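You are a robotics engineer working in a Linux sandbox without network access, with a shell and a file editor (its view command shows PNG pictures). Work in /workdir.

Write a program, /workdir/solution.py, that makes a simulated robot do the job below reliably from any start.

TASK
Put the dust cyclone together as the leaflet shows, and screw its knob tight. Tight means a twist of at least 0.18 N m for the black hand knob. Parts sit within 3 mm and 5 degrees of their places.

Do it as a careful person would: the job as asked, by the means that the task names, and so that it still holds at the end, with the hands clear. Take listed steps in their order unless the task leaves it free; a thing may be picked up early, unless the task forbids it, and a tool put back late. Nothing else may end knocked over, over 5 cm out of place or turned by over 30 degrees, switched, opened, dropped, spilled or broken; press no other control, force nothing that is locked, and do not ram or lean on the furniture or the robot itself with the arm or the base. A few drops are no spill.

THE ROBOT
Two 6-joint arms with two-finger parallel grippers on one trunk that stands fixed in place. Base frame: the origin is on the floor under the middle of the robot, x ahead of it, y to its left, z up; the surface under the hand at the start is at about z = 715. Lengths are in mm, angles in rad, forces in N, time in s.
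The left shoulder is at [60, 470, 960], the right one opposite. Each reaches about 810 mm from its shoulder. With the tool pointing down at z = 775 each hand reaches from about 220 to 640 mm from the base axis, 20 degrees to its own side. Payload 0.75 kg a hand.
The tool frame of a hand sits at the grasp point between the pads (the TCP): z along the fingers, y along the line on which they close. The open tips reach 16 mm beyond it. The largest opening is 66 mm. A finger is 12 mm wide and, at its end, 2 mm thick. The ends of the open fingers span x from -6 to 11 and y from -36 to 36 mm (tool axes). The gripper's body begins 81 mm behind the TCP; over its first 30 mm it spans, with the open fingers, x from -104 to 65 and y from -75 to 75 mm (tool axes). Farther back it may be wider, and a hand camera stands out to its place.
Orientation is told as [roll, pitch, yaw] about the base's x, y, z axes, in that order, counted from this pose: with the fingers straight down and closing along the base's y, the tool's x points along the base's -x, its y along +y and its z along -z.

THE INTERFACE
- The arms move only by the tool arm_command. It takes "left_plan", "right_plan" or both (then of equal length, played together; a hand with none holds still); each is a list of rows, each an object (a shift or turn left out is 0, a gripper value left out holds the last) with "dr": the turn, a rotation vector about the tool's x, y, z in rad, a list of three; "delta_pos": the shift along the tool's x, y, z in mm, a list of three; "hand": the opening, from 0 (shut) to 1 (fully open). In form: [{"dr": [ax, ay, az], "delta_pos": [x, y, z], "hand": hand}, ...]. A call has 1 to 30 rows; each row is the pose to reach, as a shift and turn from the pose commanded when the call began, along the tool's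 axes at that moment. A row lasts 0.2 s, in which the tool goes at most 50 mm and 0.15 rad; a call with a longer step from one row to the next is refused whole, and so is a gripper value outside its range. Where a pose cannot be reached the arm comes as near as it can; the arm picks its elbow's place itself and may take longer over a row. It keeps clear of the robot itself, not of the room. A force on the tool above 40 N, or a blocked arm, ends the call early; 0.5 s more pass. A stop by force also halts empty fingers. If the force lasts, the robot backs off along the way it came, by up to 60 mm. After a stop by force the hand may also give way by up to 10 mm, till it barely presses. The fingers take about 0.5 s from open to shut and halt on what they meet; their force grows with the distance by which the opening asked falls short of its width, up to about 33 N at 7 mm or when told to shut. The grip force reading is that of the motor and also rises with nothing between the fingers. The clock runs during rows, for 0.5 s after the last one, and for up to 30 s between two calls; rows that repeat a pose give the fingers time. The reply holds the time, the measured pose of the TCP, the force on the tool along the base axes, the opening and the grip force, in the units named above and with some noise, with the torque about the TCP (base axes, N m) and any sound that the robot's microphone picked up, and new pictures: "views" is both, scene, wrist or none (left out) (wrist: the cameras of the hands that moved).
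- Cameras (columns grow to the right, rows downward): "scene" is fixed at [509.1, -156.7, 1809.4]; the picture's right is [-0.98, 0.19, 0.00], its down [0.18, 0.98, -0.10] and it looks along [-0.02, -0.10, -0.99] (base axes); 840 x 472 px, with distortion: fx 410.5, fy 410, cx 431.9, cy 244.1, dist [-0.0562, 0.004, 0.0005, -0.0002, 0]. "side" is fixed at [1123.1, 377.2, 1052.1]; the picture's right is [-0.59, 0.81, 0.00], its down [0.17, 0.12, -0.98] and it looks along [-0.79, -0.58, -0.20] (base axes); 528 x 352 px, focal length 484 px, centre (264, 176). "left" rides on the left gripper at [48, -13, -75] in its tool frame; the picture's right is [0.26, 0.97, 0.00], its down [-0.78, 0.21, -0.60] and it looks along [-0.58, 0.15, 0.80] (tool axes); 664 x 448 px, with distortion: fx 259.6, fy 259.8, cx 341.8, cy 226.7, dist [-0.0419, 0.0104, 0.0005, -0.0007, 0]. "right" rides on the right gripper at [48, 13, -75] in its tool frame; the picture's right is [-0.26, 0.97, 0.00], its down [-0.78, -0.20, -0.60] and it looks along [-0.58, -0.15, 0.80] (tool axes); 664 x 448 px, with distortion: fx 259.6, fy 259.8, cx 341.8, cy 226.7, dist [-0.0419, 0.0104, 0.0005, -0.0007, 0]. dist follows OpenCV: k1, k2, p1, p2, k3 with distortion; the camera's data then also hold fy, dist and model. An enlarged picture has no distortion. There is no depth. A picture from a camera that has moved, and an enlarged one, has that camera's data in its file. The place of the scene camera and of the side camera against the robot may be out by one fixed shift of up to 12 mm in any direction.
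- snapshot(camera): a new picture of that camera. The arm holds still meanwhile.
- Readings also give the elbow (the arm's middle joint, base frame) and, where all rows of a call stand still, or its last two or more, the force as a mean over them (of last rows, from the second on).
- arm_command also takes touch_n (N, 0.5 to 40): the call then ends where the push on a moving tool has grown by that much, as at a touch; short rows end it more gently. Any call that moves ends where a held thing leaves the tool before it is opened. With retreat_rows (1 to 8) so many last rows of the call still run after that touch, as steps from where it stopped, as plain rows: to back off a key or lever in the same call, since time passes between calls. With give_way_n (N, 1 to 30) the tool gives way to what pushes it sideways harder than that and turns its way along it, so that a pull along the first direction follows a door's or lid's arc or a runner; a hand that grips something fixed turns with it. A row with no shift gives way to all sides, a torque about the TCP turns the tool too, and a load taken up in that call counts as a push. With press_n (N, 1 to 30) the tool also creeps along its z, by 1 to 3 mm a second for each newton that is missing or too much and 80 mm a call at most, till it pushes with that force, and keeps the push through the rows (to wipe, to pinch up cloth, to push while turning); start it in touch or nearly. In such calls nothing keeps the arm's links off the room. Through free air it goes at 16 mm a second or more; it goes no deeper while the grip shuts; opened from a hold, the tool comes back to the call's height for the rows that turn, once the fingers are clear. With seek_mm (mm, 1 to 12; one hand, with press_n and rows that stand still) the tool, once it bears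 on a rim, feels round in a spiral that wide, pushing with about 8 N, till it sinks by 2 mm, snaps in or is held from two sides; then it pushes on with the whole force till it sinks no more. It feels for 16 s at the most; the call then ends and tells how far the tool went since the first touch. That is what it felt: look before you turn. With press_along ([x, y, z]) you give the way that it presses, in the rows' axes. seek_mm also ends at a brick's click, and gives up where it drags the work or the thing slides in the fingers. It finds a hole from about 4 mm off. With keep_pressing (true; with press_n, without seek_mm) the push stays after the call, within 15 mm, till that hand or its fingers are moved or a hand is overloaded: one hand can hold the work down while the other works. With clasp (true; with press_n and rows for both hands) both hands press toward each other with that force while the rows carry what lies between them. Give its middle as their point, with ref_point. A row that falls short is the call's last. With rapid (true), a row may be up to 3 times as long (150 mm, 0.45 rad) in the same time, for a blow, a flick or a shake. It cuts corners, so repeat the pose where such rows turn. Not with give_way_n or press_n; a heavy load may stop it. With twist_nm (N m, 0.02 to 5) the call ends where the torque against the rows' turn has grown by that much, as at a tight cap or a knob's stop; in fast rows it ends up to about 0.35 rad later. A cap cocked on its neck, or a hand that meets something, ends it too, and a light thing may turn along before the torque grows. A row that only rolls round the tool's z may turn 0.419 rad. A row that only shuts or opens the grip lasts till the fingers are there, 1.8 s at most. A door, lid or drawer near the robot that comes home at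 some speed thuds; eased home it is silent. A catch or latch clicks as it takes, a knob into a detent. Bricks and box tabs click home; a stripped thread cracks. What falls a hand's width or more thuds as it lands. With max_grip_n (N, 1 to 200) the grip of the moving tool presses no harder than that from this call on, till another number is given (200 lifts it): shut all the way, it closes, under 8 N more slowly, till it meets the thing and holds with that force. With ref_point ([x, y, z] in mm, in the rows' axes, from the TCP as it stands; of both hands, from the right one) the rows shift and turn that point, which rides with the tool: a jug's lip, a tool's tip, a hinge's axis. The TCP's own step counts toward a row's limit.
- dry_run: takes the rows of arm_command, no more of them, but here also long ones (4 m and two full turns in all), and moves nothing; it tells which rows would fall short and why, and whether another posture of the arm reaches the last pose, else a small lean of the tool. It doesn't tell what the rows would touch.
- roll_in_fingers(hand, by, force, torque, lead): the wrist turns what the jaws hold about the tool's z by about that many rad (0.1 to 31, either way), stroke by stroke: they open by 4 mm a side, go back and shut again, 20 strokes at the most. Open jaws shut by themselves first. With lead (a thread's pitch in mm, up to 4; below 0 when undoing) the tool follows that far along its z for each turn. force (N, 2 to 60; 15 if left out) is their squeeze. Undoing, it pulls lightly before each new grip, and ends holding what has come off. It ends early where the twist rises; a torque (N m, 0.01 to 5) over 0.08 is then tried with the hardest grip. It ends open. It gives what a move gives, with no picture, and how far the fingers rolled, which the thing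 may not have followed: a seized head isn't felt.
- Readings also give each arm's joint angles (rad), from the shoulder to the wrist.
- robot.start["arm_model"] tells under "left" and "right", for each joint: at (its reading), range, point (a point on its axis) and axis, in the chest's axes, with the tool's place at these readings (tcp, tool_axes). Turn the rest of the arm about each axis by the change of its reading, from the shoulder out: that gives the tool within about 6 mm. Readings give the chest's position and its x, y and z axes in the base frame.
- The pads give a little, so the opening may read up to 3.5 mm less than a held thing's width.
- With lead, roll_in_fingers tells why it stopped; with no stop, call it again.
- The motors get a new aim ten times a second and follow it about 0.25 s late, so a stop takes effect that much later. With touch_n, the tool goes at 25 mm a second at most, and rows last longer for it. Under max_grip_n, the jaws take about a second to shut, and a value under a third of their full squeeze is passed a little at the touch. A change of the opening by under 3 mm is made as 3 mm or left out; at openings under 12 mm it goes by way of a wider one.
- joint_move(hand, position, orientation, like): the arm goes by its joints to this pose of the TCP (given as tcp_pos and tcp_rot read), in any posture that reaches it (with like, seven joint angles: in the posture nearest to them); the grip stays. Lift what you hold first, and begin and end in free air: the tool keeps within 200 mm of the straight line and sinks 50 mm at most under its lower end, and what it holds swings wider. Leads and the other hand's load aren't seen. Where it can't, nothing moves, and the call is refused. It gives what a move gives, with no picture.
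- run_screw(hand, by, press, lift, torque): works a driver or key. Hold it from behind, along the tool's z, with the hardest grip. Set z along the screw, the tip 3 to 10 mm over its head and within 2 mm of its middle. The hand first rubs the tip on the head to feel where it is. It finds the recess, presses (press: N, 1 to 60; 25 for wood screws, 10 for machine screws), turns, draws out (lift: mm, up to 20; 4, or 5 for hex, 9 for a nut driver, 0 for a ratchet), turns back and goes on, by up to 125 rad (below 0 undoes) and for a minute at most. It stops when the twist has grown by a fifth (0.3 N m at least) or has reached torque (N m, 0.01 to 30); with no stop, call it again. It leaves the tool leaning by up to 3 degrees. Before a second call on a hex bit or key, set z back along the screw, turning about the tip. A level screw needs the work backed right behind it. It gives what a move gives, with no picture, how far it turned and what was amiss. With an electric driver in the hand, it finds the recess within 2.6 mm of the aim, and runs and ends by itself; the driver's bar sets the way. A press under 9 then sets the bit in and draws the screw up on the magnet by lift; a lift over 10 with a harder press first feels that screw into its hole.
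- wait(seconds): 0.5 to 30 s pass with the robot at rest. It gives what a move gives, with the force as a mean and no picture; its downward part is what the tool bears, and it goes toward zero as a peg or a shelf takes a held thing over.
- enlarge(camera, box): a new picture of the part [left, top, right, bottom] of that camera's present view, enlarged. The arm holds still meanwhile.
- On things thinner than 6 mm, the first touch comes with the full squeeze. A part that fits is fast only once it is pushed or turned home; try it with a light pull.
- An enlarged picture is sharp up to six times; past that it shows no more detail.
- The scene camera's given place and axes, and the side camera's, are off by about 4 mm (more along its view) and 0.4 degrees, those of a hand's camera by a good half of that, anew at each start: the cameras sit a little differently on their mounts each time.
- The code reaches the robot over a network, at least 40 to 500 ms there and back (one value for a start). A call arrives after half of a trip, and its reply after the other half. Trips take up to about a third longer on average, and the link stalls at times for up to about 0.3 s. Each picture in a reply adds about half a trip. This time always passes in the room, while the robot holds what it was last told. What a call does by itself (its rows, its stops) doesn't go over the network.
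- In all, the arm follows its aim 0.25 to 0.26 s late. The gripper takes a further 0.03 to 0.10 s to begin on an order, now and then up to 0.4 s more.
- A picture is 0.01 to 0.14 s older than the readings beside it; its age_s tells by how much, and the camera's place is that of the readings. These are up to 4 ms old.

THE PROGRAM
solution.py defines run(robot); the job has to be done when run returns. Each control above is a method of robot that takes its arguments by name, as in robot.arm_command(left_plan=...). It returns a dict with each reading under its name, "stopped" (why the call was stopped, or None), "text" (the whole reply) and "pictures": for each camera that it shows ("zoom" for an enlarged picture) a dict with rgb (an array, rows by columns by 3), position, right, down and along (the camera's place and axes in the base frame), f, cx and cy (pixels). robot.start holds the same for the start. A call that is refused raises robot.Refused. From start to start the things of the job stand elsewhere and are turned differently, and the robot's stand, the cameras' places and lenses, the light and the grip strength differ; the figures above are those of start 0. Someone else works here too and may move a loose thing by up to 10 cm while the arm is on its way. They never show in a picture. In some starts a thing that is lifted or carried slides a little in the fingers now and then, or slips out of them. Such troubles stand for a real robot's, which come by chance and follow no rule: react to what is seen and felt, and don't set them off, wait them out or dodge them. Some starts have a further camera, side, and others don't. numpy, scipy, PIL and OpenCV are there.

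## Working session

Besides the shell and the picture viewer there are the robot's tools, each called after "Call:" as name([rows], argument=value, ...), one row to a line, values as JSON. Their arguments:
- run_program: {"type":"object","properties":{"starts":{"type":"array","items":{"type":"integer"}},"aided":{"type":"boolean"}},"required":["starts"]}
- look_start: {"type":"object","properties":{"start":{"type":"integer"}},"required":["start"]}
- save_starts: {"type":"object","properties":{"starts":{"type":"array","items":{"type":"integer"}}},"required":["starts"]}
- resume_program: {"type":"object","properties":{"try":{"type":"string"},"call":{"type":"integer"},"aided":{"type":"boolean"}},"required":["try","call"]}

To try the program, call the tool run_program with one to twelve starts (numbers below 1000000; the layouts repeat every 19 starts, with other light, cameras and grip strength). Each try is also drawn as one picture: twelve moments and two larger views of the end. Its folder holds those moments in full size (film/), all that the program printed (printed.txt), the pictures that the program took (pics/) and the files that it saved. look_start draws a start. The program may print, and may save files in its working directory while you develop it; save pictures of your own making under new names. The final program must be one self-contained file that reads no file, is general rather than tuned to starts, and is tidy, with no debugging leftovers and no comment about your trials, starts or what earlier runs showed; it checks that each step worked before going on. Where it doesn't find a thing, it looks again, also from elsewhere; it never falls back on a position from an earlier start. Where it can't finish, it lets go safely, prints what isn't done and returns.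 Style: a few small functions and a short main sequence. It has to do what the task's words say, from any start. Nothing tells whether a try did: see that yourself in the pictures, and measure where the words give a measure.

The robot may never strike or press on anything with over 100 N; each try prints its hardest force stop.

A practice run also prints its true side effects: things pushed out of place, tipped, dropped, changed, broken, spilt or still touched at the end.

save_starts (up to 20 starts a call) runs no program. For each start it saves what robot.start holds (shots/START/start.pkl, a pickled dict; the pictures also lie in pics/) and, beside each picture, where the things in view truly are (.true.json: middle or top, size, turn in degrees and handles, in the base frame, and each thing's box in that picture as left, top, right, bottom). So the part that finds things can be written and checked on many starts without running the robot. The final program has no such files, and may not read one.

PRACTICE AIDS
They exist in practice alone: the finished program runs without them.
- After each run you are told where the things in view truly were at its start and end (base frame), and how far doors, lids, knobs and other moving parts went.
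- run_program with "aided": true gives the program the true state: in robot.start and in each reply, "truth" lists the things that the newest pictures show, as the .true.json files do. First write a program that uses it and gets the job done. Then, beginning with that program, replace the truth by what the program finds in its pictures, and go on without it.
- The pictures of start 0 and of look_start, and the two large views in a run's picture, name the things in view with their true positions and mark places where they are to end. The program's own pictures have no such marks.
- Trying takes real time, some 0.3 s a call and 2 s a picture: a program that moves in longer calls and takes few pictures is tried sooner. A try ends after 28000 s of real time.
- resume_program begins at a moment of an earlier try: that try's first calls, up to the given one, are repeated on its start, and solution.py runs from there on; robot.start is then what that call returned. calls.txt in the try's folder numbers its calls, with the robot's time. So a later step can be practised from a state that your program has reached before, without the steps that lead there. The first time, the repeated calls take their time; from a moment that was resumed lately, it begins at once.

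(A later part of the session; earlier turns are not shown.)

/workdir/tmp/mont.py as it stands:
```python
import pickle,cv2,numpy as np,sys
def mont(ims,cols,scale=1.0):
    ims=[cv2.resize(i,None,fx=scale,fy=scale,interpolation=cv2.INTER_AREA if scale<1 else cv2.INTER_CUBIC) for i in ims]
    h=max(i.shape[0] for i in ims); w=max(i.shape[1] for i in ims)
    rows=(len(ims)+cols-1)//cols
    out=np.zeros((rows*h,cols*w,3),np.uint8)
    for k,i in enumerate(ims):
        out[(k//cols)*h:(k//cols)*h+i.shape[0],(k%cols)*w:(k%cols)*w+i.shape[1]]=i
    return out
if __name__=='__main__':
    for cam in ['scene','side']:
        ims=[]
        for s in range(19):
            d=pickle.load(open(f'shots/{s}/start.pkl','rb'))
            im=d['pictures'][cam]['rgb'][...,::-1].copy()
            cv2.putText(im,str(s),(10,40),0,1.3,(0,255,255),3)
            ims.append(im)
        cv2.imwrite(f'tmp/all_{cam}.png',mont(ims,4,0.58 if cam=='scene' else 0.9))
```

Call:
run_program(starts=[17,7,3,6,10,5], aided=true)

```text
start 17: the program ran to its end; ended at 218 s after 110 calls; force stops 0; side effects: none; picture: runs/020_start17/film.png
truly, at the start (base frame, mm): orange cone middle [410.0, 70.0, 749.0], turned 94.0 degrees; pleated filter middle [335.0, 213.0, 753.0], turned 10.0 degrees; mesh sleeve middle [395.0, -120.0, 753.0], turned 4.0 degrees; clear dome middle [365.0, -225.0, 774.0], turned -90.0 degrees; black hand knob middle [384.0, 135.0, 737.0], turned -119.0 degrees; cyclone foot middle [354.0, -20.0, 797.0], turned -90.0 degrees; grey job board middle [335.0, -20.0, 729.0], turned -90.0 degrees; black hand vacuum plug middle [545.0, -50.0, 734.0], turned -25.0 degrees; hand vacuum cord middle [526.0, -325.0, 721.0]; grit crumb middle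 [626.0, 61.0, 718.0], turned -130.0 degrees; steel parts dish middle [650.0, 225.0, 723.0], turned 94.0 degrees
truly, at the end (base frame, mm): orange cone middle [373.0, -20.0, 755.0], turned 94.0 degrees; pleated filter middle [283.0, 161.0, 753.0], turned 14.0 degrees; mesh sleeve middle [395.0, -120.0, 753.0], turned 4.0 degrees; clear dome middle [365.0, -225.0, 774.0], turned -90.0 degrees; black hand knob middle [384.0, 135.0, 737.0], turned -119.0 degrees; cyclone foot middle [354.0, -20.0, 797.0], turned -90.0 degrees; grey job board middle [335.0, -20.0, 729.0], turned -90.0 degrees; cyclone leaflet middle [342.0, -550.0, 848.0], turned -96.0 degrees; steel parts dish middle [650.0, 225.0, 723.0], turned 94.0 degrees; grit crumb middle [627.0, 75.0, 718.0], turned 71.0 degrees; grit crumb middle [626.0, 61.0, 718.0], turned -130.0 degrees; black hand vacuum plug middle [545.0, -50.0, 734.0], turned -25.0 degrees; grit crumb middle [628.0, 34.0, 718.0], turned 107.0 degrees; hand vacuum cord middle [526.0, -325.0, 721.0]; hand vacuum switch middle [711.0, -350.0, 864.0], turned to -11.0 degrees (shut -11.0, open 11.0); silver hand vacuum middle [634.0, -343.0, 797.0], turned 85.0 degrees
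truly, parts that move: hand vacuum switch turns from -11 (shut) to 11 (open) degrees: -11 at the start, -11 to -11 on the way, -11 at the end; dust cup release button slides from 0 (shut) to 3 (open) mm: -0 at the start, -0 to -0 on the way, -0 at the end; fan rotor turns from 0 (shut) to 360 (open) degrees: -0 at the start, -0 to -0 on the way, -0 at the end
Trouble('the filter is no longer where it was')

start 7: the program ran to its end; ended at 353 s after 227 calls; force stops 0; side effects: cy dome is still touched; picture: runs/020_start7/film.png
truly, at the start (base frame, mm): orange cone middle [307.0, 172.0, 749.0], turned -109.0 degrees; pleated filter middle [319.0, 258.0, 753.0], turned 178.0 degrees; mesh sleeve middle [261.0, -158.0, 753.0], turned -162.0 degrees; clear dome middle [407.0, -99.0, 774.0], turned 172.0 degrees; black hand knob middle [411.0, 172.0, 737.0], turned 158.0 degrees; cyclone foot middle [354.0, 30.0, 797.0], turned -90.0 degrees; grey job board middle [335.0, 30.0, 729.0], turned -90.0 degrees; black hand vacuum plug middle [545.0, 0.0, 734.0], turned -25.0 degrees; hand vacuum cord middle [526.0, -275.0, 721.0]; grit crumb middle [626.0, 111.0, 718.0], turned -130.0 degrees; grit crumb middle [651.0, 82.0, 717.0], turned 18.0 degrees; grit crumb by the sockets middle [582.0, 285.0, 718.0], turned -58.0 degrees; grit crumb by the sockets middle [589.0, 223.0, 718.0], turned 22.0 degrees; silver hand vacuum middle [634.0, -293.0, 797.0], turned 85.0 degrees
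truly, at the end (base frame, mm): orange cone middle [373.0, 33.0, 755.0], turned -107.0 degrees; pleated filter middle [373.0, 34.0, 803.0], turned 169.0 degrees; mesh sleeve middle [372.0, 34.0, 803.0], turned 78.0 degrees; clear dome middle [374.0, 35.0, 808.0], turned -159.0 degrees; black hand knob middle [411.0, 172.0, 737.0], turned 158.0 degrees; cyclone foot middle [354.0, 33.0, 798.0], turned -88.0 degrees; grey job board middle [335.0, 30.0, 729.0], turned -90.0 degrees; black hand vacuum plug middle [545.0, 0.0, 734.0], turned -25.0 degrees; grit crumb middle [626.0, 111.0, 718.0], turned -130.0 degrees; grit crumb middle [651.0, 82.0, 717.0], turned 18.0 degrees; grit crumb by the sockets middle [589.0, 223.0, 718.0], turned 22.0 degrees; grit crumb by the sockets middle [582.0, 285.0, 718.0], turned -58.0 degrees; hand vacuum cord middle [526.0, -275.0, 721.0]; steel parts dish middle [650.0, 275.0, 723.0], turned 94.0 degrees; silver hand vacuum middle [634.0, -293.0, 797.0], turned 85.0 degrees
truly, parts that move: hand vacuum switch turns from -11 (shut) to 11 (open) degrees: -11 at the start, -11 to -11 on the way, -11 at the end; fan speed knob turns from 0 (shut) to 100 (open) degrees: 0 at the start, 0 to 0 on the way, 0 at the end; fan rotor turns from 0 (shut) to 360 (open) degrees: -0 at the start, -0 to -0 on the way, -0 at the end; dust cup release button slides from 0 (shut) to 3 (open) mm: -0 at the start, -0 to -0 on the way, -0 at the end
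Trouble('the dome sticks on its way down')

start 3: the program ran to its end; ended at 153 s after 74 calls; force stops 0; side effects: none; picture: runs/020_start3/film.png
truly, at the start (base frame, mm): orange cone middle [406.0, 91.0, 749.0], turned -7.0 degrees; pleated filter middle [329.0, 164.0, 753.0], turned 50.0 degrees; mesh sleeve middle [267.0, -281.0, 753.0], turned 131.0 degrees; clear dome middle [383.0, -288.0, 774.0], turned 28.0 degrees; black hand knob middle [405.0, -184.0, 737.0], turned -109.0 degrees; cyclone foot middle [354.0, -70.0, 797.0], turned -90.0 degrees; grey job board middle [335.0, -70.0, 729.0], turned -90.0 degrees; hand vacuum switch middle [711.0, -400.0, 864.0], turned to -11.0 degrees (shut -11.0, open 11.0); cyclone leaflet middle [338.0, -596.0, 848.0], turned -89.0 degrees; hand vacuum cord middle [526.0, -375.0, 721.0]; silver hand vacuum middle [634.0, -393.0, 797.0], turned 85.0 degrees; dust cup release button middle [712.0, -374.0, 826.0], slid to -0.0 (shut 0.0, open 3.0); yellow desk fan middle [698.0, -602.0, 862.0], turned 89.0 degrees; fan rotor middle [714.0, -602.0, 870.0], turned to -0.0 degrees (shut 0.0, open 360.0); black hand vacuum plug middle [545.0, -100.0, 734.0], turned -25.0 degrees; grit crumb middle [627.0, 25.0, 718.0], turned 71.0 degrees
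truly, at the end (base frame, mm): orange cone middle [390.0, 146.0, 749.0], turned -20.0 degrees; pleated filter middle [329.0, 164.0, 753.0], turned 50.0 degrees; mesh sleeve middle [267.0, -281.0, 753.0], turned 131.0 degrees; clear dome middle [383.0, -288.0, 774.0], turned 28.0 degrees; black hand knob middle [405.0, -184.0, 737.0], turned -109.0 degrees; cyclone foot middle [354.0, -70.0, 797.0], turned -90.0 degrees; grey job board middle [335.0, -70.0, 729.0], turned -90.0 degrees; grit crumb by the sockets middle [589.0, 123.0, 718.0], turned 22.0 degrees; grit crumb by the sockets middle [589.0, 140.0, 717.0], turned -29.0 degrees; black hand vacuum plug middle [545.0, -100.0, 734.0], turned -25.0 degrees; grit crumb middle [627.0, 25.0, 718.0], turned 71.0 degrees; steel parts dish middle [650.0, 175.0, 723.0], turned 94.0 degrees; cyclone leaflet middle [338.0, -596.0, 848.0], turned -89.0 degrees; hand vacuum cord middle [526.0, -375.0, 721.0]; hand vacuum switch middle [711.0, -400.0, 864.0], turned to -11.0 degrees (shut -11.0, open 11.0); silver hand vacuum middle [634.0, -393.0, 797.0], turned 85.0 degrees
truly, parts that move: hand vacuum switch turns from -11 (shut) to 11 (open) degrees: -11 at the start, -11 to -11 on the way, -11 at the end; dust cup release button slides from 0 (shut) to 3 (open) mm: -0 at the start, -0 to -0 on the way, -0 at the end; fan rotor turns from 0 (shut) to 360 (open) degrees: -0 at the start, -0 to -0 on the way, -0 at the end
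Trouble('the cone is no longer where it was')

start 6: the program ran to its end; ended at 281 s after 162 calls; force stops 0; side effects: none; picture: runs/020_start6/film.png
truly, at the start (base frame, mm): orange cone middle [385.0, 285.0, 749.0], turned -94.0 degrees; pleated filter middle [528.0, 179.0, 753.0], turned 6.0 degrees; mesh sleeve middle [482.0, -78.0, 753.0], turned 110.0 degrees; clear dome middle [465.0, -175.0, 774.0], turned -90.0 degrees; black hand knob middle [347.0, 131.0, 737.0], turned 8.0 degrees; cyclone foot middle [454.0, 30.0, 797.0], turned -90.0 degrees; grey job board middle [435.0, 30.0, 729.0], turned -90.0 degrees; black hand vacuum plug middle [645.0, 0.0, 734.0], turned -25.0 degrees
truly, at the end (base frame, mm): orange cone middle [472.0, 31.0, 755.0], turned 156.0 degrees; pleated filter middle [473.0, 30.0, 803.0], turned -34.0 degrees; mesh sleeve middle [414.0, -73.0, 753.0], turned 107.0 degrees; clear dome middle [465.0, -175.0, 774.0], turned -90.0 degrees; black hand knob middle [347.0, 131.0, 737.0], turned 8.0 degrees; cyclone foot middle [453.0, 31.0, 797.0], turned -90.0 degrees; grey job board middle [435.0, 30.0, 729.0], turned -90.0 degrees; black hand vacuum plug middle [645.0, 0.0, 734.0], turned -25.0 degrees; hand vacuum cord middle [626.0, -275.0, 721.0]; grit crumb middle [726.0, 111.0, 718.0], turned -130.0 degrees; silver hand vacuum middle [734.0, -293.0, 797.0], turned 85.0 degrees; dust cup release button middle [812.0, -274.0, 826.0], slid to -0.0 (shut 0.0, open 3.0); cyclone leaflet middle [426.0, -469.0, 848.0], turned -89.0 degrees; hand vacuum switch middle [811.0, -300.0, 864.0], turned to -11.0 degrees (shut -11.0, open 11.0); steel parts dish middle [750.0, 275.0, 723.0], turned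 94.0 degrees
truly, parts that move: dust cup release button slides from 0 (shut) to 3 (open) mm: -0 at the start, -0 to -0 on the way, -0 at the end; hand vacuum switch turns from -11 (shut) to 11 (open) degrees: -11 at the start, -11 to -11 on the way, -11 at the end
Trouble('the sleeve is no longer where it was')

start 10: the program ran to its end; ended at 376 s after 258 calls; force stops 0; side effects: cy knob is still touched; picture: runs/020_start10/film.png
truly, at the start (base frame, mm): orange cone middle [482.0, 106.0, 749.0], turned 20.0 degrees; pleated filter middle [356.0, 99.0, 753.0], turned -122.0 degrees; mesh sleeve middle [330.0, -275.0, 753.0], turned 129.0 degrees; clear dome middle [450.0, -278.0, 774.0], turned -178.0 degrees; black hand knob middle [480.0, -27.0, 737.0], turned -16.0 degrees; cyclone foot middle [404.0, -120.0, 797.0], turned -90.0 degrees; grey job board middle [385.0, -120.0, 729.0], turned -90.0 degrees; black hand vacuum plug middle [595.0, -150.0, 734.0], turned -25.0 degrees; hand vacuum cord middle [576.0, -425.0, 721.0]; silver hand vacuum middle [684.0, -443.0, 797.0], turned 85.0 degrees; hand vacuum switch middle [761.0, -450.0, 864.0], turned to -11.0 degrees (shut -11.0, open 11.0); cyclone leaflet middle [407.0, -628.0, 848.0], turned -91.0 degrees; dust cup release button middle [762.0, -424.0, 826.0], slid to -0.0 (shut 0.0, open 3.0)
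truly, at the end (base frame, mm): orange cone middle [423.0, -119.0, 755.0], turned -53.0 degrees; pleated filter middle [423.0, -118.0, 803.0], turned 178.0 degrees; mesh sleeve middle [423.0, -117.0, 803.0], turned 130.0 degrees; clear dome middle [423.0, -119.0, 808.0], turned -178.0 degrees; black hand knob middle [480.0, -27.0, 773.0], turned -16.0 degrees; cyclone foot middle [403.0, -119.0, 797.0], turned -90.0 degrees; grey job board middle [385.0, -120.0, 729.0], turned -90.0 degrees; black hand vacuum plug middle [595.0, -150.0, 734.0], turned -25.0 degrees; steel parts dish middle [700.0, 125.0, 723.0], turned 94.0 degrees; cyclone leaflet middle [407.0, -628.0, 848.0], turned -91.0 degrees; hand vacuum cord middle [576.0, -425.0, 721.0]; hand vacuum switch middle [761.0, -450.0, 864.0], turned to -11.0 degrees (shut -11.0, open 11.0); silver hand vacuum middle [684.0, -443.0, 797.0], turned 85.0 degrees
truly, parts that move: hand vacuum switch turns from -11 (shut) to 11 (open) degrees: -11 at the start, -11 to -11 on the way, -11 at the end; dust cup release button slides from 0 (shut) to 3 (open) mm: -0 at the start, -0 to -0 on the way, -0 at the end
Trouble('the knob is not in the hand')

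start 5: the program ran to its end; ended at 263 s after 155 calls; force stops 0; side effects: none; picture: runs/020_start5/film.png
truly, at the start (base frame, mm): orange cone middle [339.0, 130.0, 749.0], turned -110.0 degrees; pleated filter middle [236.0, 283.0, 753.0], turned 49.0 degrees; mesh sleeve middle [245.0, -80.0, 753.0], turned -90.0 degrees; clear dome middle [315.0, -175.0, 774.0], turned -90.0 degrees; black hand knob middle [312.0, 296.0, 737.0], turned -3.0 degrees; cyclone foot middle [304.0, 30.0, 797.0], turned -90.0 degrees; grey job board middle [285.0, 30.0, 729.0], turned -90.0 degrees; black hand vacuum plug middle [495.0, 0.0, 734.0], turned -25.0 degrees; hand vacuum cord middle [476.0, -275.0, 721.0]; silver hand vacuum middle [584.0, -293.0, 797.0], turned 85.0 degrees; hand vacuum switch middle [661.0, -300.0, 864.0], turned to -11.0 degrees (shut -11.0, open 11.0); dust cup release button middle [662.0, -274.0, 826.0], slid to -0.0 (shut 0.0, open 3.0); steel parts dish middle [600.0, 275.0, 723.0], turned 94.0 degrees
truly, at the end (base frame, mm): orange cone middle [324.0, 29.0, 755.0], turned -121.0 degrees; pleated filter middle [324.0, 29.0, 803.0], turned 108.0 degrees; mesh sleeve middle [236.0, -145.0, 753.0], turned -93.0 degrees; clear dome middle [315.0, -175.0, 774.0], turned -90.0 degrees; black hand knob middle [312.0, 296.0, 737.0], turned -3.0 degrees; cyclone foot middle [305.0, 29.0, 797.0], turned -91.0 degrees; grey job board middle [285.0, 30.0, 729.0], turned -90.0 degrees; black hand vacuum plug middle [495.0, 0.0, 734.0], turned -25.0 degrees; hand vacuum cord middle [476.0, -275.0, 721.0]; silver hand vacuum middle [584.0, -293.0, 797.0], turned 85.0 degrees; steel parts dish middle [600.0, 275.0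, 723.0], turned 94.0 degrees; cyclone leaflet middle [277.0, -516.0, 848.0], turned -92.0 degrees
truly, parts that move: hand vacuum switch turns from -11 (shut) to 11 (open) degrees: -11 at the start, -11 to -11 on the way, -11 at the end; dust cup release button slides from 0 (shut) to 3 (open) mm: -0 at the start, -0 to -0 on the way, -0 at the end; fan rotor turns from 0 (shut) to 360 (open) degrees: -0 at the start, -0 to -0 on the way, -0 at the end
Trouble('the sleeve is no longer where it was')
```

```bash
cd /workdir; for d in runs/020_*; do echo == $d; grep -v '^  ' $d/out.txt | grep -v '^hover\|^down\|CHECK' | cut -c1-170; done
```

```text
== runs/020_start10
cone left [140. 140.] 567.2524449557601
peck 0 [0. 0. 0.] [  0.9  -1.3 135.8] [  0.8  -0.9 135. ]
end [-1.2  1.2 14. ]
filter right [160. 160.] 467.07632752448785
peck 0 [0. 0. 0.] [  1.5  -0.4 133.7] [  1.4  -0.6 133.4]
end [ 0.5  0.3 49.3]
sleeve right [175. 175.] 536.0981888097251
peck 0 [0. 0. 0.] [-0.3 -0.1 96.5] [-0.3 -0.5 96.4]
end [ 0.7  1.5 51. ]
dome right [180. 180.] 522.835231991132
peck 0 [0. 0. 0.] [ 0.9  3.1 61.2] [ 1.8  2.8 60.5]
peck 1 [-0.  0.  0.] [-1.4 -1.1 53.6] [-1.1 -1.1 52.9]
end [ 0.9 -0.4 32.4]
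knob left [140. 140.] 567.8776339681697
Traceback (most recent call last):
job.Trouble: the knob is not in the hand
== runs/020_start17
cone left [170. 170.] 549.3788916936824
peck 0 [0. 0. 0.] [ -0.4  -0.6 134.7] [ -0.   -1.4 134.7]
end [ 0.5  0.6 14.2]
filter left [170. 170.] 552.3248938469831
Traceback (most recent call last):
job.Trouble: the filter is no longer where it was
== runs/020_start3
cone left [160. 160.] 551.7846733374741
Traceback (most recent call last):
job.Trouble: the cone is no longer where it was
== runs/020_start5
cone left [180. 180.] 517.3648007306318
peck 0 [0. 0. 0.] [ -1.3   1.9 130.5] [ -0.8   2.5 129.9]
end [-0.1  0.2 15.8]
filter left [150. 150.] 473.5298670928881
peck 0 [0. 0. 0.] [ -0.   -1.  135.6] [ -0.2  -1.6 135.3]
end [-1.5 -1.  49.9]
sleeve right [160. 160.] 534.7791578287499
Traceback (most recent call last):
job.Trouble: the sleeve is no longer where it was
== runs/020_start6
cone left [165. 165.] 549.9942078047847
peck 0 [0. 0. 0.] [  0.8  -0.8 128.5] [  0.8  -1.3 128.7]
end [-1.2  1.3 16.4]
filter left [165. 165.] 552.7438498491105
peck 0 [0. 0. 0.] [  1.6  -1.3 135. ] [  1.6  -1.5 134.5]
end [ 0.3 -0.6 49.1]
sleeve right [155. 155.] 565.6772108174035
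Traceback (most recent call last):
job.Trouble: the sleeve is no longer where it was
== runs/020_start7
cone left [180. 180.] 543.1257349823976
peck 0 [0. 0. 0.] [ -1.    1.2 131.4] [ -1.    1.8 131.7]
end [-0.7  0.3 17.4]
filter left [180. 180.] 546.2970182993458
peck 0 [0. 0. 0.] [ -0.    0.8 133.4] [  0.1   1.3 133.8]
end [-1.8  2.9 48.9]
sleeve right [160. 160.] 543.8671262089439
peck 0 [0. 0. 0.] [ 0.7  0.4 99.1] [ 0.8  0.5 94.4]
end [ 0.8  1.4 51.1]
dome right [165. 165.] 549.3368621268162
peck 0 [0. 0. 0.] [-0.   0.3 53.5] [ 0.4  0.4 52.7]
end [ 1.3  0.7 37.5]
Traceback (most recent call last):
job.Trouble: the dome sticks on its way down
```

```bash
cd /workdir; sed -n '/^dome/,$p' runs/020_start7/out.txt | cut -c1-170 | head -32; sed -n '/^knob/,$p' runs/020_start10/out.txt | cut -c1-170 | head -16; sed -n '/^cone/,$p' runs/020_start3/out.txt | cut -c1-170 | head -8
```

```text
dome right [165. 165.] 549.3368621268162
  move right to [372.4  30.  912. ] within 15 miss [ 0.6 -1.  -1.7] calls 1 t 306.7
  move right to [376.2  32.4 895.5] within 4 miss [ 1.8 -0.5  3.4] calls 1 t 313.4
  [39] locate stack q=0.19 at [375.8  40.2 721.5] tilt [ 0.1 -1.4] moved [-0.5  7.5 -3.7] in tool [ 41.2   7.4 172.3] 0.2s
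  [40] locate sleeve q=0.32 at [373.7  36.8 774.5] tilt [ 0.1 -1. ] moved [-2.3 -2.2  4. ] in tool [ 31.    7.2 120.2] 0.1s
  move right to [378.   31.9 912. ] within 15 miss [-0.2 -0.2 -3.7] calls 1 t 314.9
  move right to [ 393.3 -106.9  882.2] within 4 miss [-0.1  0.7  5.3] calls 1 t 319.7
  [41] locate dome q=0.57 at [410.3 -96.7 725.3] tilt [0.1 0.1] moved [3.3 2.3 0.3] in tool [ 24.3  -1.1 160.3] 0.2s
  move right to [ 404.4 -100.   849.7] within 2 miss [ 0.2  0.6 -0.1] calls 1 t 322.7
  [42] locate dome q=0.52 at [410.5 -96.6 725.6] tilt [0.1 0.1] moved [0.2 0.1 0.3] in tool [ 26.1  -0.1 121.4] 0.1s
  move right to [410.3 -96.5 824.9] within 1.5 miss [-0.1  0.7  0.7] calls 1 t 324.4
  fingers (0, 25) 46.8 24.6 t 326.0
  [43] fit dome q=0.50 at [408.9 -97.7 761. ] tilt [0.4 0.5] moved [0.  0.5 0. ] in tool [26.6 -0.5 95.6] 0.0s
  move right to [ 410.2  -96.5 1005.7] within 15 miss [-1.5  0.1 -1.1] calls 1 t 329.9
  move right to [376.7  34.3 985.7] within 4 miss [ 0.2  0.1 -0.3] calls 1 t 334.3
  [44] fit dome q=0.47 at [377.2  36.1 885. ] tilt [-0.  -1.4] moved [-0.  -0.   0.2] in tool [26.6 -0.5 95.4] 0.0s
  move right to [376.4  36.8 885.6] within 0.8 miss [-0.4 -0.1  0.7] calls 5 t 341.9
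hover [-0.  -0.2 65.2]
  [45] fit dome q=0.46 at [376.4  39.3 774.3] tilt [-0.  -1.4] moved [-0.1 -0.1 -0.2] in tool [26.8 -0.4 95.6] 0.0s
peck 0 [0. 0. 0.] [-0.   0.3 53.5] [ 0.4  0.4 52.7]
down [ 1.2  0.6 38.3]
down [ 2.   1.8 37.5]
down [ 1.7  1.7 37.4]
down [ 0.7  0.6 36.6]
down [ 0.5  0.8 36.4]
down [ 0.9  1.4 36.4]
down [ 1.   1.3 36.6]
down [ 1.   1.4 37. ]
down [ 0.9  1.4 37.3]
down [ 1.   1.5 37.4]
  [46] fit dome q=0.21 at [377.2  39.5 758.1] tilt [ 0.4 -0.6] moved [-0.7 -1.4 -0.5] in tool [28.4 -0.5 95.6] 0.0s
  [47] locate dome q=0.48 at [376.4  36.8 759. ] tilt [0.6 0.8] moved [-1.6 -4.1  0.4] in tool [30.8 -1.1 94. ] 2.6s
knob left [140. 140.] 567.8776339681697
  move right to [ 428.7 -115.2  982. ] within 15 miss [-1.3 -3.2  1.3] calls 1 t 346.4
  move right to [ 390.  -379.9 1070. ] within 30 miss [-0.6 -1.4  5.3] calls 1 t 350.9
  move left to [ 427.3 -111.3  894. ] within 4 miss [-0.7 -0.7  0.1] calls 1 t 359.7
  [53] locate stack q=0.20 at [ 429.9 -113.8  724.7] tilt [-0.  0.] moved [ 1.   1.7 -0. ] in tool [105.9   2.  130.5] 0.3s
  [54] locate dome q=0.44 at [ 429.7 -113.4  757.9] tilt [ 0.  -0.1] moved [-0.1  0.4  0.2] in tool [ 84.8   2.1 104.9] 0.1s
  move left to [ 426.4 -111.2  912. ] within 15 miss [  0.2   0.6 -10.1] calls 1 t 361.2
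  move left to [472.5  15.5 793.9] within 4 miss [ 0.1 -0.4  2.2] calls 2 t 367.8
  [55] locate knob q=0.42 at [485.5 -22.4 724.7] tilt [-0.2  0.6] moved [5.5 4.6 0. ] in tool [13.9  7.3 80.2] 0.2s
  move left to [481.7  -1.  767.6] within 2 miss [ 0.6 -1.4  1.7] calls 1 t 370.8
  [56] locate knob q=0.36 at [485.7 -21.9 725.3] tilt [-0.1  0.5] moved [0.2 0.5 0.6] in tool [12.8 -0.3 46.7] 0.1s
  move left to [484.8 -17.2 748.5] within 1.5 miss [ 0.3 -0.7  0.8] calls 1 t 372.5
  fingers (0, 25) 33.1 22.6 t 374.4
  [57] fit knob q=0.07 at [485.3 -19.4 759.5] tilt [ 0.  -0.2] moved [-0.2  0.4  0.1] in tool [13.9  0.2 19.5] 0.0s
  [58] locate knob q=0.19 at [484.1 -23.6 769.5] tilt [ 6.2 -6. ] moved [-1.3 -3.8 10. ] in tool [ 4.5 -1.7 14.4] 1.5s
Traceback (most recent call last):
cone left [160. 160.] 551.7846733374741
  move right to [ 390.  -379.9 1070. ] within 30 miss [-0.6  1.1 -2.7] calls 1 t 136.3
  move left to [370.3 -66.4 920.7] within 4 miss [ 1.3  1.7 -3. ] calls 1 t 143.8
  [9] locate foot q=0.54 at [371.3 -67.4 725.6] tilt [-0.1  0.1] moved [ 0.5 -0.1  0. ] in tool [ 62.4  -3.2 181.7] 0.1s
  move left to [384.6  87.2 831.6] within 4 miss [-0.3 -2.2  0.4] calls 1 t 151.6
  [10] locate cone q=0.12 at [411.5 107.6 719.8] tilt [ 0.9 -4.9] moved [ 5.5 16.6 -5.2] in tool [  9.8  18.8 115.2] 0.1s
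Traceback (most recent call last):
  File "solution.py", line 22, in run
```

View /workdir/runs/020_start3/film.png

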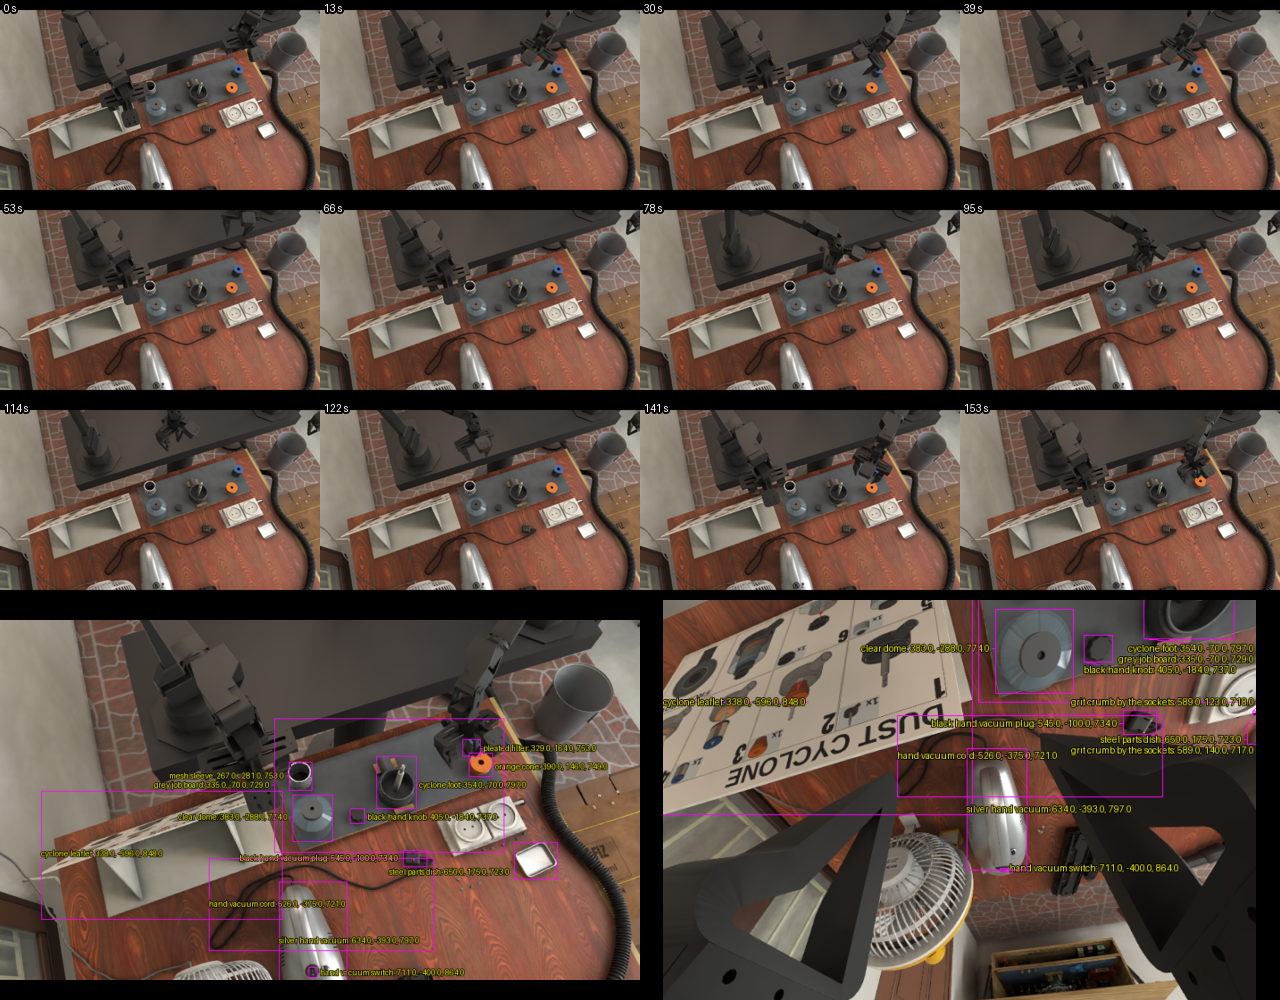

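```bash
cd /workdir; cat > tmp/ov2.py <<'EOF'
import sys,glob,cv2
from mont import mont
ims=[]
for a in sys.argv[3:]:
    r,ns=a.split(':'); d=glob.glob(f'/workdir/runs/{r}')[0]
    ims+=[cv2.imread(f'{d}/o{int(n):03d}.jpg') for n in ns.split(',')]
s=float(sys.argv[2])
ims=[cv2.resize(i,None,fx=s/max(i.shape),fy=s/max(i.shape),interpolation=cv2.INTER_AREA) for i in ims]
cv2.imwrite('/workdir/tmp/a.png',mont(ims,int(sys.argv[1])))
EOF
python3 tmp/ov2.py 4 450 020_start7:39,40,45,47 020_start10:53,55,56,57; grep -h -A1 'locate stack' runs/020_*/out.txt | grep -v '^--' | cut -c1-130
```

```text
  [17] locate stack q=0.49 at [ 429.5 -113.4  724.4] tilt [-0.2 -0.2] moved [ 0.6  2.2 -0.3] in tool [ 87.3  -2.5 115.6] 0.2s
  [18] locate cone q=0.67 at [ 428.8 -113.4  730.8] tilt [-0.  -0.1] moved [-0.6  0.1  1.4] in tool [ 83.6  -2.8 110.4] 0.0s
  [19] locate stack q=0.42 at [ 429.1 -115.5  724.6] tilt [-0.1  0. ] moved [ 0.3  0.1 -0.1] in tool [ 66.7   2.4 180.7] 0.1s
  [20] locate cone q=0.64 at [ 428.5 -115.5  731.1] tilt [ 0.3 -0.1] moved [-0.6 -0.   1.4] in tool [ 65.    2.4 174.5] 0.0s
  [27] locate stack q=0.27 at [ 428.8 -115.3  724.8] tilt [0.  0.3] moved [-0.   0.3  0. ] in tool [ 53.7   2.2 146.4] 0.2s
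  [28] locate filter q=0.44 at [ 429.  -114.8  773.7] tilt [-0.1 -0. ] moved [ 0.1  0.3 -0.1] in tool [ 36.2   2.7 100.7] 0.1s
  [29] locate stack q=0.29 at [ 427.7 -114.5  723.8] tilt [ 0.3 -0.4] moved [-1.1  1.1 -0.9] in tool [ -9.    1.  170.6] 0.2s
  [30] locate filter q=0.42 at [ 427.9 -114.3  772.6] tilt [ 0.4 -0.3] moved [-0.1  0.5 -0.2] in tool [ -5.2   1.1 121.9] 0.1s
  [39] locate stack q=0.27 at [ 427.3 -114.6  723.9] tilt [0.8 0.1] moved [-1.6  1.  -0.8] in tool [ -8.    0.  155.8] 0.2s
  [40] locate sleeve q=0.45 at [ 428.3 -113.2  774.2] tilt [ 0.2 -0.6] moved [0.4 1.2 1.2] in tool [ -5.8   0.8 105.6] 0.1s
  [41] locate stack q=0.24 at [ 427.4 -114.6  725.7] tilt [0.5 0.2] moved [-1.4  1.   1. ] in tool [  5.5  -0.2 174.1] 0.3s
  [42] locate sleeve q=0.46 at [ 428.6 -113.   774.3] tilt [ 0.1 -0.8] moved [ 0.7  1.4 -0.5] in tool [  3.    0.5 125.6] 0.1s
  [51] locate stack q=0.29 at [ 428.4 -114.9  724.9] tilt [ 0.3 -0.2] moved [-0.4  0.7  0.1] in tool [  8.4   0.8 155.3] 0.3s
  [52] locate dome q=0.58 at [ 428.6 -115.   757.9] tilt [ 0.3 -0.3] moved [-0.   0.1  0. ] in tool [  6.6   0.5 122.3] 0.1s
  [53] locate stack q=0.20 at [ 429.9 -113.8  724.7] tilt [-0.  0.] moved [ 1.   1.7 -0. ] in tool [105.9   2.  130.5] 0.3s
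  [54] locate dome q=0.44 at [ 429.7 -113.4  757.9] tilt [ 0.  -0.1] moved [-0.1  0.4  0.2] in tool [ 84.8   2.1 104.9] 0.1s
  [18] locate stack q=0.39 at [373.9 -21.2 724.7] tilt [-0.1  0.1] moved [-0.  -0.3 -0.1] in tool [ 27.1   2.  147.4] 0.2s
  [19] locate cone q=0.65 at [373.5 -20.7 730.9] tilt [ 0.1 -0.3] moved [-0.4  0.5  1.2] in tool [ 26.7   1.9 141.1] 0.0s
  [20] locate stack q=0.40 at [374.  -21.6 724.6] tilt [0.  0.1] moved [ 0.1 -0.7 -0.1] in tool [ 39.9   0.2 198.8] 0.2s
  [21] locate cone q=0.64 at [373.8 -21.1 730.8] tilt [ 0.2 -0.4] moved [-0.2  0.5  1.1] in tool [ 39.3   0.3 192.7] 0.0s
  [16] locate stack q=0.39 at [327.6  30.6 724.8] tilt [0.1 0.1] moved [ 0.6 -0.2 -0.2] in tool [  3.5  -0.5 155. ] 0.2s
  [17] locate cone q=0.63 at [327.1  31.  731.5] tilt [ 0.6 -0.5] moved [-0.5  0.3  1.7] in tool [  4.   -0.8 148.3] 0.0s
  [18] locate stack q=0.36 at [327.3  31.4 725.1] tilt [-0.3 -0.1] moved [0.3 0.6 0.1] in tool [-95.1   0.2 171.8] 0.2s
  [19] locate cone q=0.69 at [326.8  31.6 731.4] tilt [ 0.6 -0.9] moved [-0.5  0.2  1.4] in tool [-91.8   0.6 166.4] 0.0s
  [27] locate stack q=0.35 at [328.   30.6 723.9] tilt [-0.4 -0.3] moved [ 1.  -0.3 -1.1] in tool [-72.7  -1.  137.7] 0.2s
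  [28] locate filter q=0.47 at [327.3  30.1 772.9] tilt [-0. -0.] moved [-0.4 -0.2 -0.1] in tool [-47.4  -0.6  95.7] 0.1s
  [29] locate stack q=0.28 at [326.9  29.2 725.1] tilt [0.4 0. ] moved [-0.1 -1.6  0.1] in tool [-49.8  -0.5 156.1] 0.2s
  [30] locate filter q=0.44 at [328.   28.5 773.4] tilt [-0.7  0.1] moved [ 0.8 -0.7 -0.7] in tool [-34.5  -0.4 110.3] 0.1s
  [16] locate stack q=0.39 at [471.9  33.6 725.8] tilt [-0.   0.1] moved [-0.5  0.9  0.1] in tool [ 34.9  -2.7 142.9] 0.2s
  [17] locate cone q=0.68 at [471.1  34.1 731.9] tilt [ 0.3 -0.2] moved [-0.7  0.6  1.1] in tool [ 34.3  -2.8 136.8] 0.0s
  [18] locate stack q=0.43 at [472.4  33.3 725.8] tilt [-0.   0.1] moved [-0.   0.6  0.1] in tool [ 52.1   0.8 191.4] 0.2s
  [19] locate cone q=0.65 at [471.5  34.  732.2] tilt [ 0.3 -0.2] moved [-0.8  0.7  1.4] in tool [ 51.5   0.6 184.9] 0.0s
  [26] locate stack q=0.26 at [472.5  33.3 726.3] tilt [-0.3  0.2] moved [0.1 0.7 0.6] in tool [ 47.1  -0.4 152.6] 0.2s
  [27] locate filter q=0.42 at [472.8  32.7 774.4] tilt [-0.1 -0. ] moved [ 0.5 -0.8 -1. ] in tool [ 33.5  -0.8 106.6] 0.1s
  [28] locate stack q=0.30 at [472.2  33.8 725.9] tilt [ 0.3 -0.2] moved [-0.2  1.2  0.2] in tool [ 65.    3.3 152.2] 0.2s
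  [29] locate filter q=0.42 at [472.7  33.4 774.9] tilt [-0.   0.1] moved [ 0.3 -0.2 -0. ] in tool [ 44.6   2.2 107.6] 0.1s
  [16] locate stack q=0.43 at [376.6  32.3 725.2] tilt [0.  0.1] moved [ 0.2 -0.4 -0.1] in tool [ -4.6  -0.4 155.1] 0.2s
  [17] locate cone q=0.62 at [375.8  32.7 732.1] tilt [ 0.5 -0.7] moved [-0.7  0.5  1.9] in tool [ -3.6  -0.6 148.2] 0.0s
  [18] locate stack q=0.39 at [376.3  32.3 725.3] tilt [ 0. -0.] moved [-0.  -0.4  0. ] in tool [  2.2   0.2 196.9] 0.2s
  [19] locate cone q=0.66 at [375.6  32.4 732.2] tilt [ 0.6 -0.4] moved [-0.7  0.1  1.9] in tool [  2.7  -0.3 190. ] 0.0s
  [26] locate stack q=0.31 at [374.8  35.3 725.1] tilt [ 0.4 -0.4] moved [-1.6  2.6 -0.2] in tool [  3.8   0.3 156.6] 0.2s
  [27] locate filter q=0.38 at [375.3  34.8 774. ] tilt [ 0.2 -0.2] moved [ 0.2 -0.1 -0.1] in tool [  3.4   0.4 107.7] 0.1s
  [28] locate stack q=0.33 at [372.5  34.5 725. ] tilt [ 0.3 -0.1] moved [-3.9  1.9 -0.3] in tool [-51.1  -4.9 158.3] 0.2s
  [29] locate filter q=0.41 at [372.4  34.7 773.9] tilt [ 0.8 -0.3] moved [-0.4  0.2 -0.1] in tool [-34.2  -4.9 112.5] 0.1s
  [37] locate stack q=0.22 at [369.5  36.6 724.4] tilt [ 1.8 -0.9] moved [-6.8  4.  -0.9] in tool [-46.6   0.9 147.8] 0.2s
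  [38] locate sleeve q=0.38 at [371.2  37.1 775.5] tilt [ 0.8 -2.1] moved [0.1 1.3 2.2] in tool [-28.9   1.7  99.8] 0.1s
  [39] locate stack q=0.19 at [375.8  40.2 721.5] tilt [ 0.1 -1.4] moved [-0.5  7.5 -3.7] in tool [ 41.2   7.4 172.3] 0.2s
  [40] locate sleeve q=0.32 at [373.7  36.8 774.5] tilt [ 0.1 -1. ] moved [-2.3 -2.2  4. ] in tool [ 31.    7.2 120.2] 0.1s
```

View /workdir/tmp/a.png

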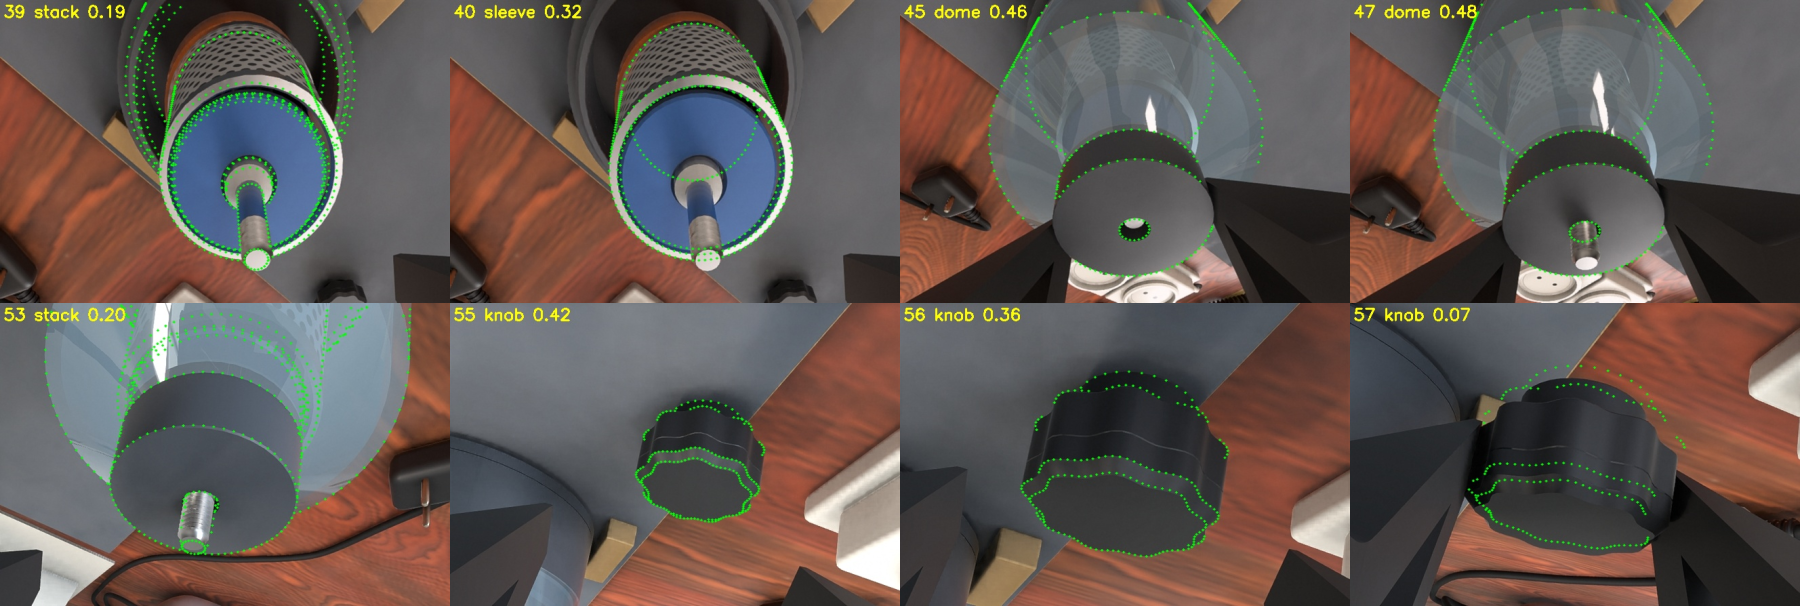

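```bash
cd /workdir; python3 - <<'EOF'
import pickle,sys,cv2; sys.path.insert(0,'tmp')
from mont import mont
ims=[]
for s in (5,6):
    ims+=[L['lens']['rgb'][:330,:,::-1] for L in pickle.load(open(f'runs/020_start{s}/log.pkl','rb')) if L['name'] in('first','survey')]
cv2.imwrite('tmp/a.png',mont(ims,4,.72))
EOF
```

```text
(no output)
```

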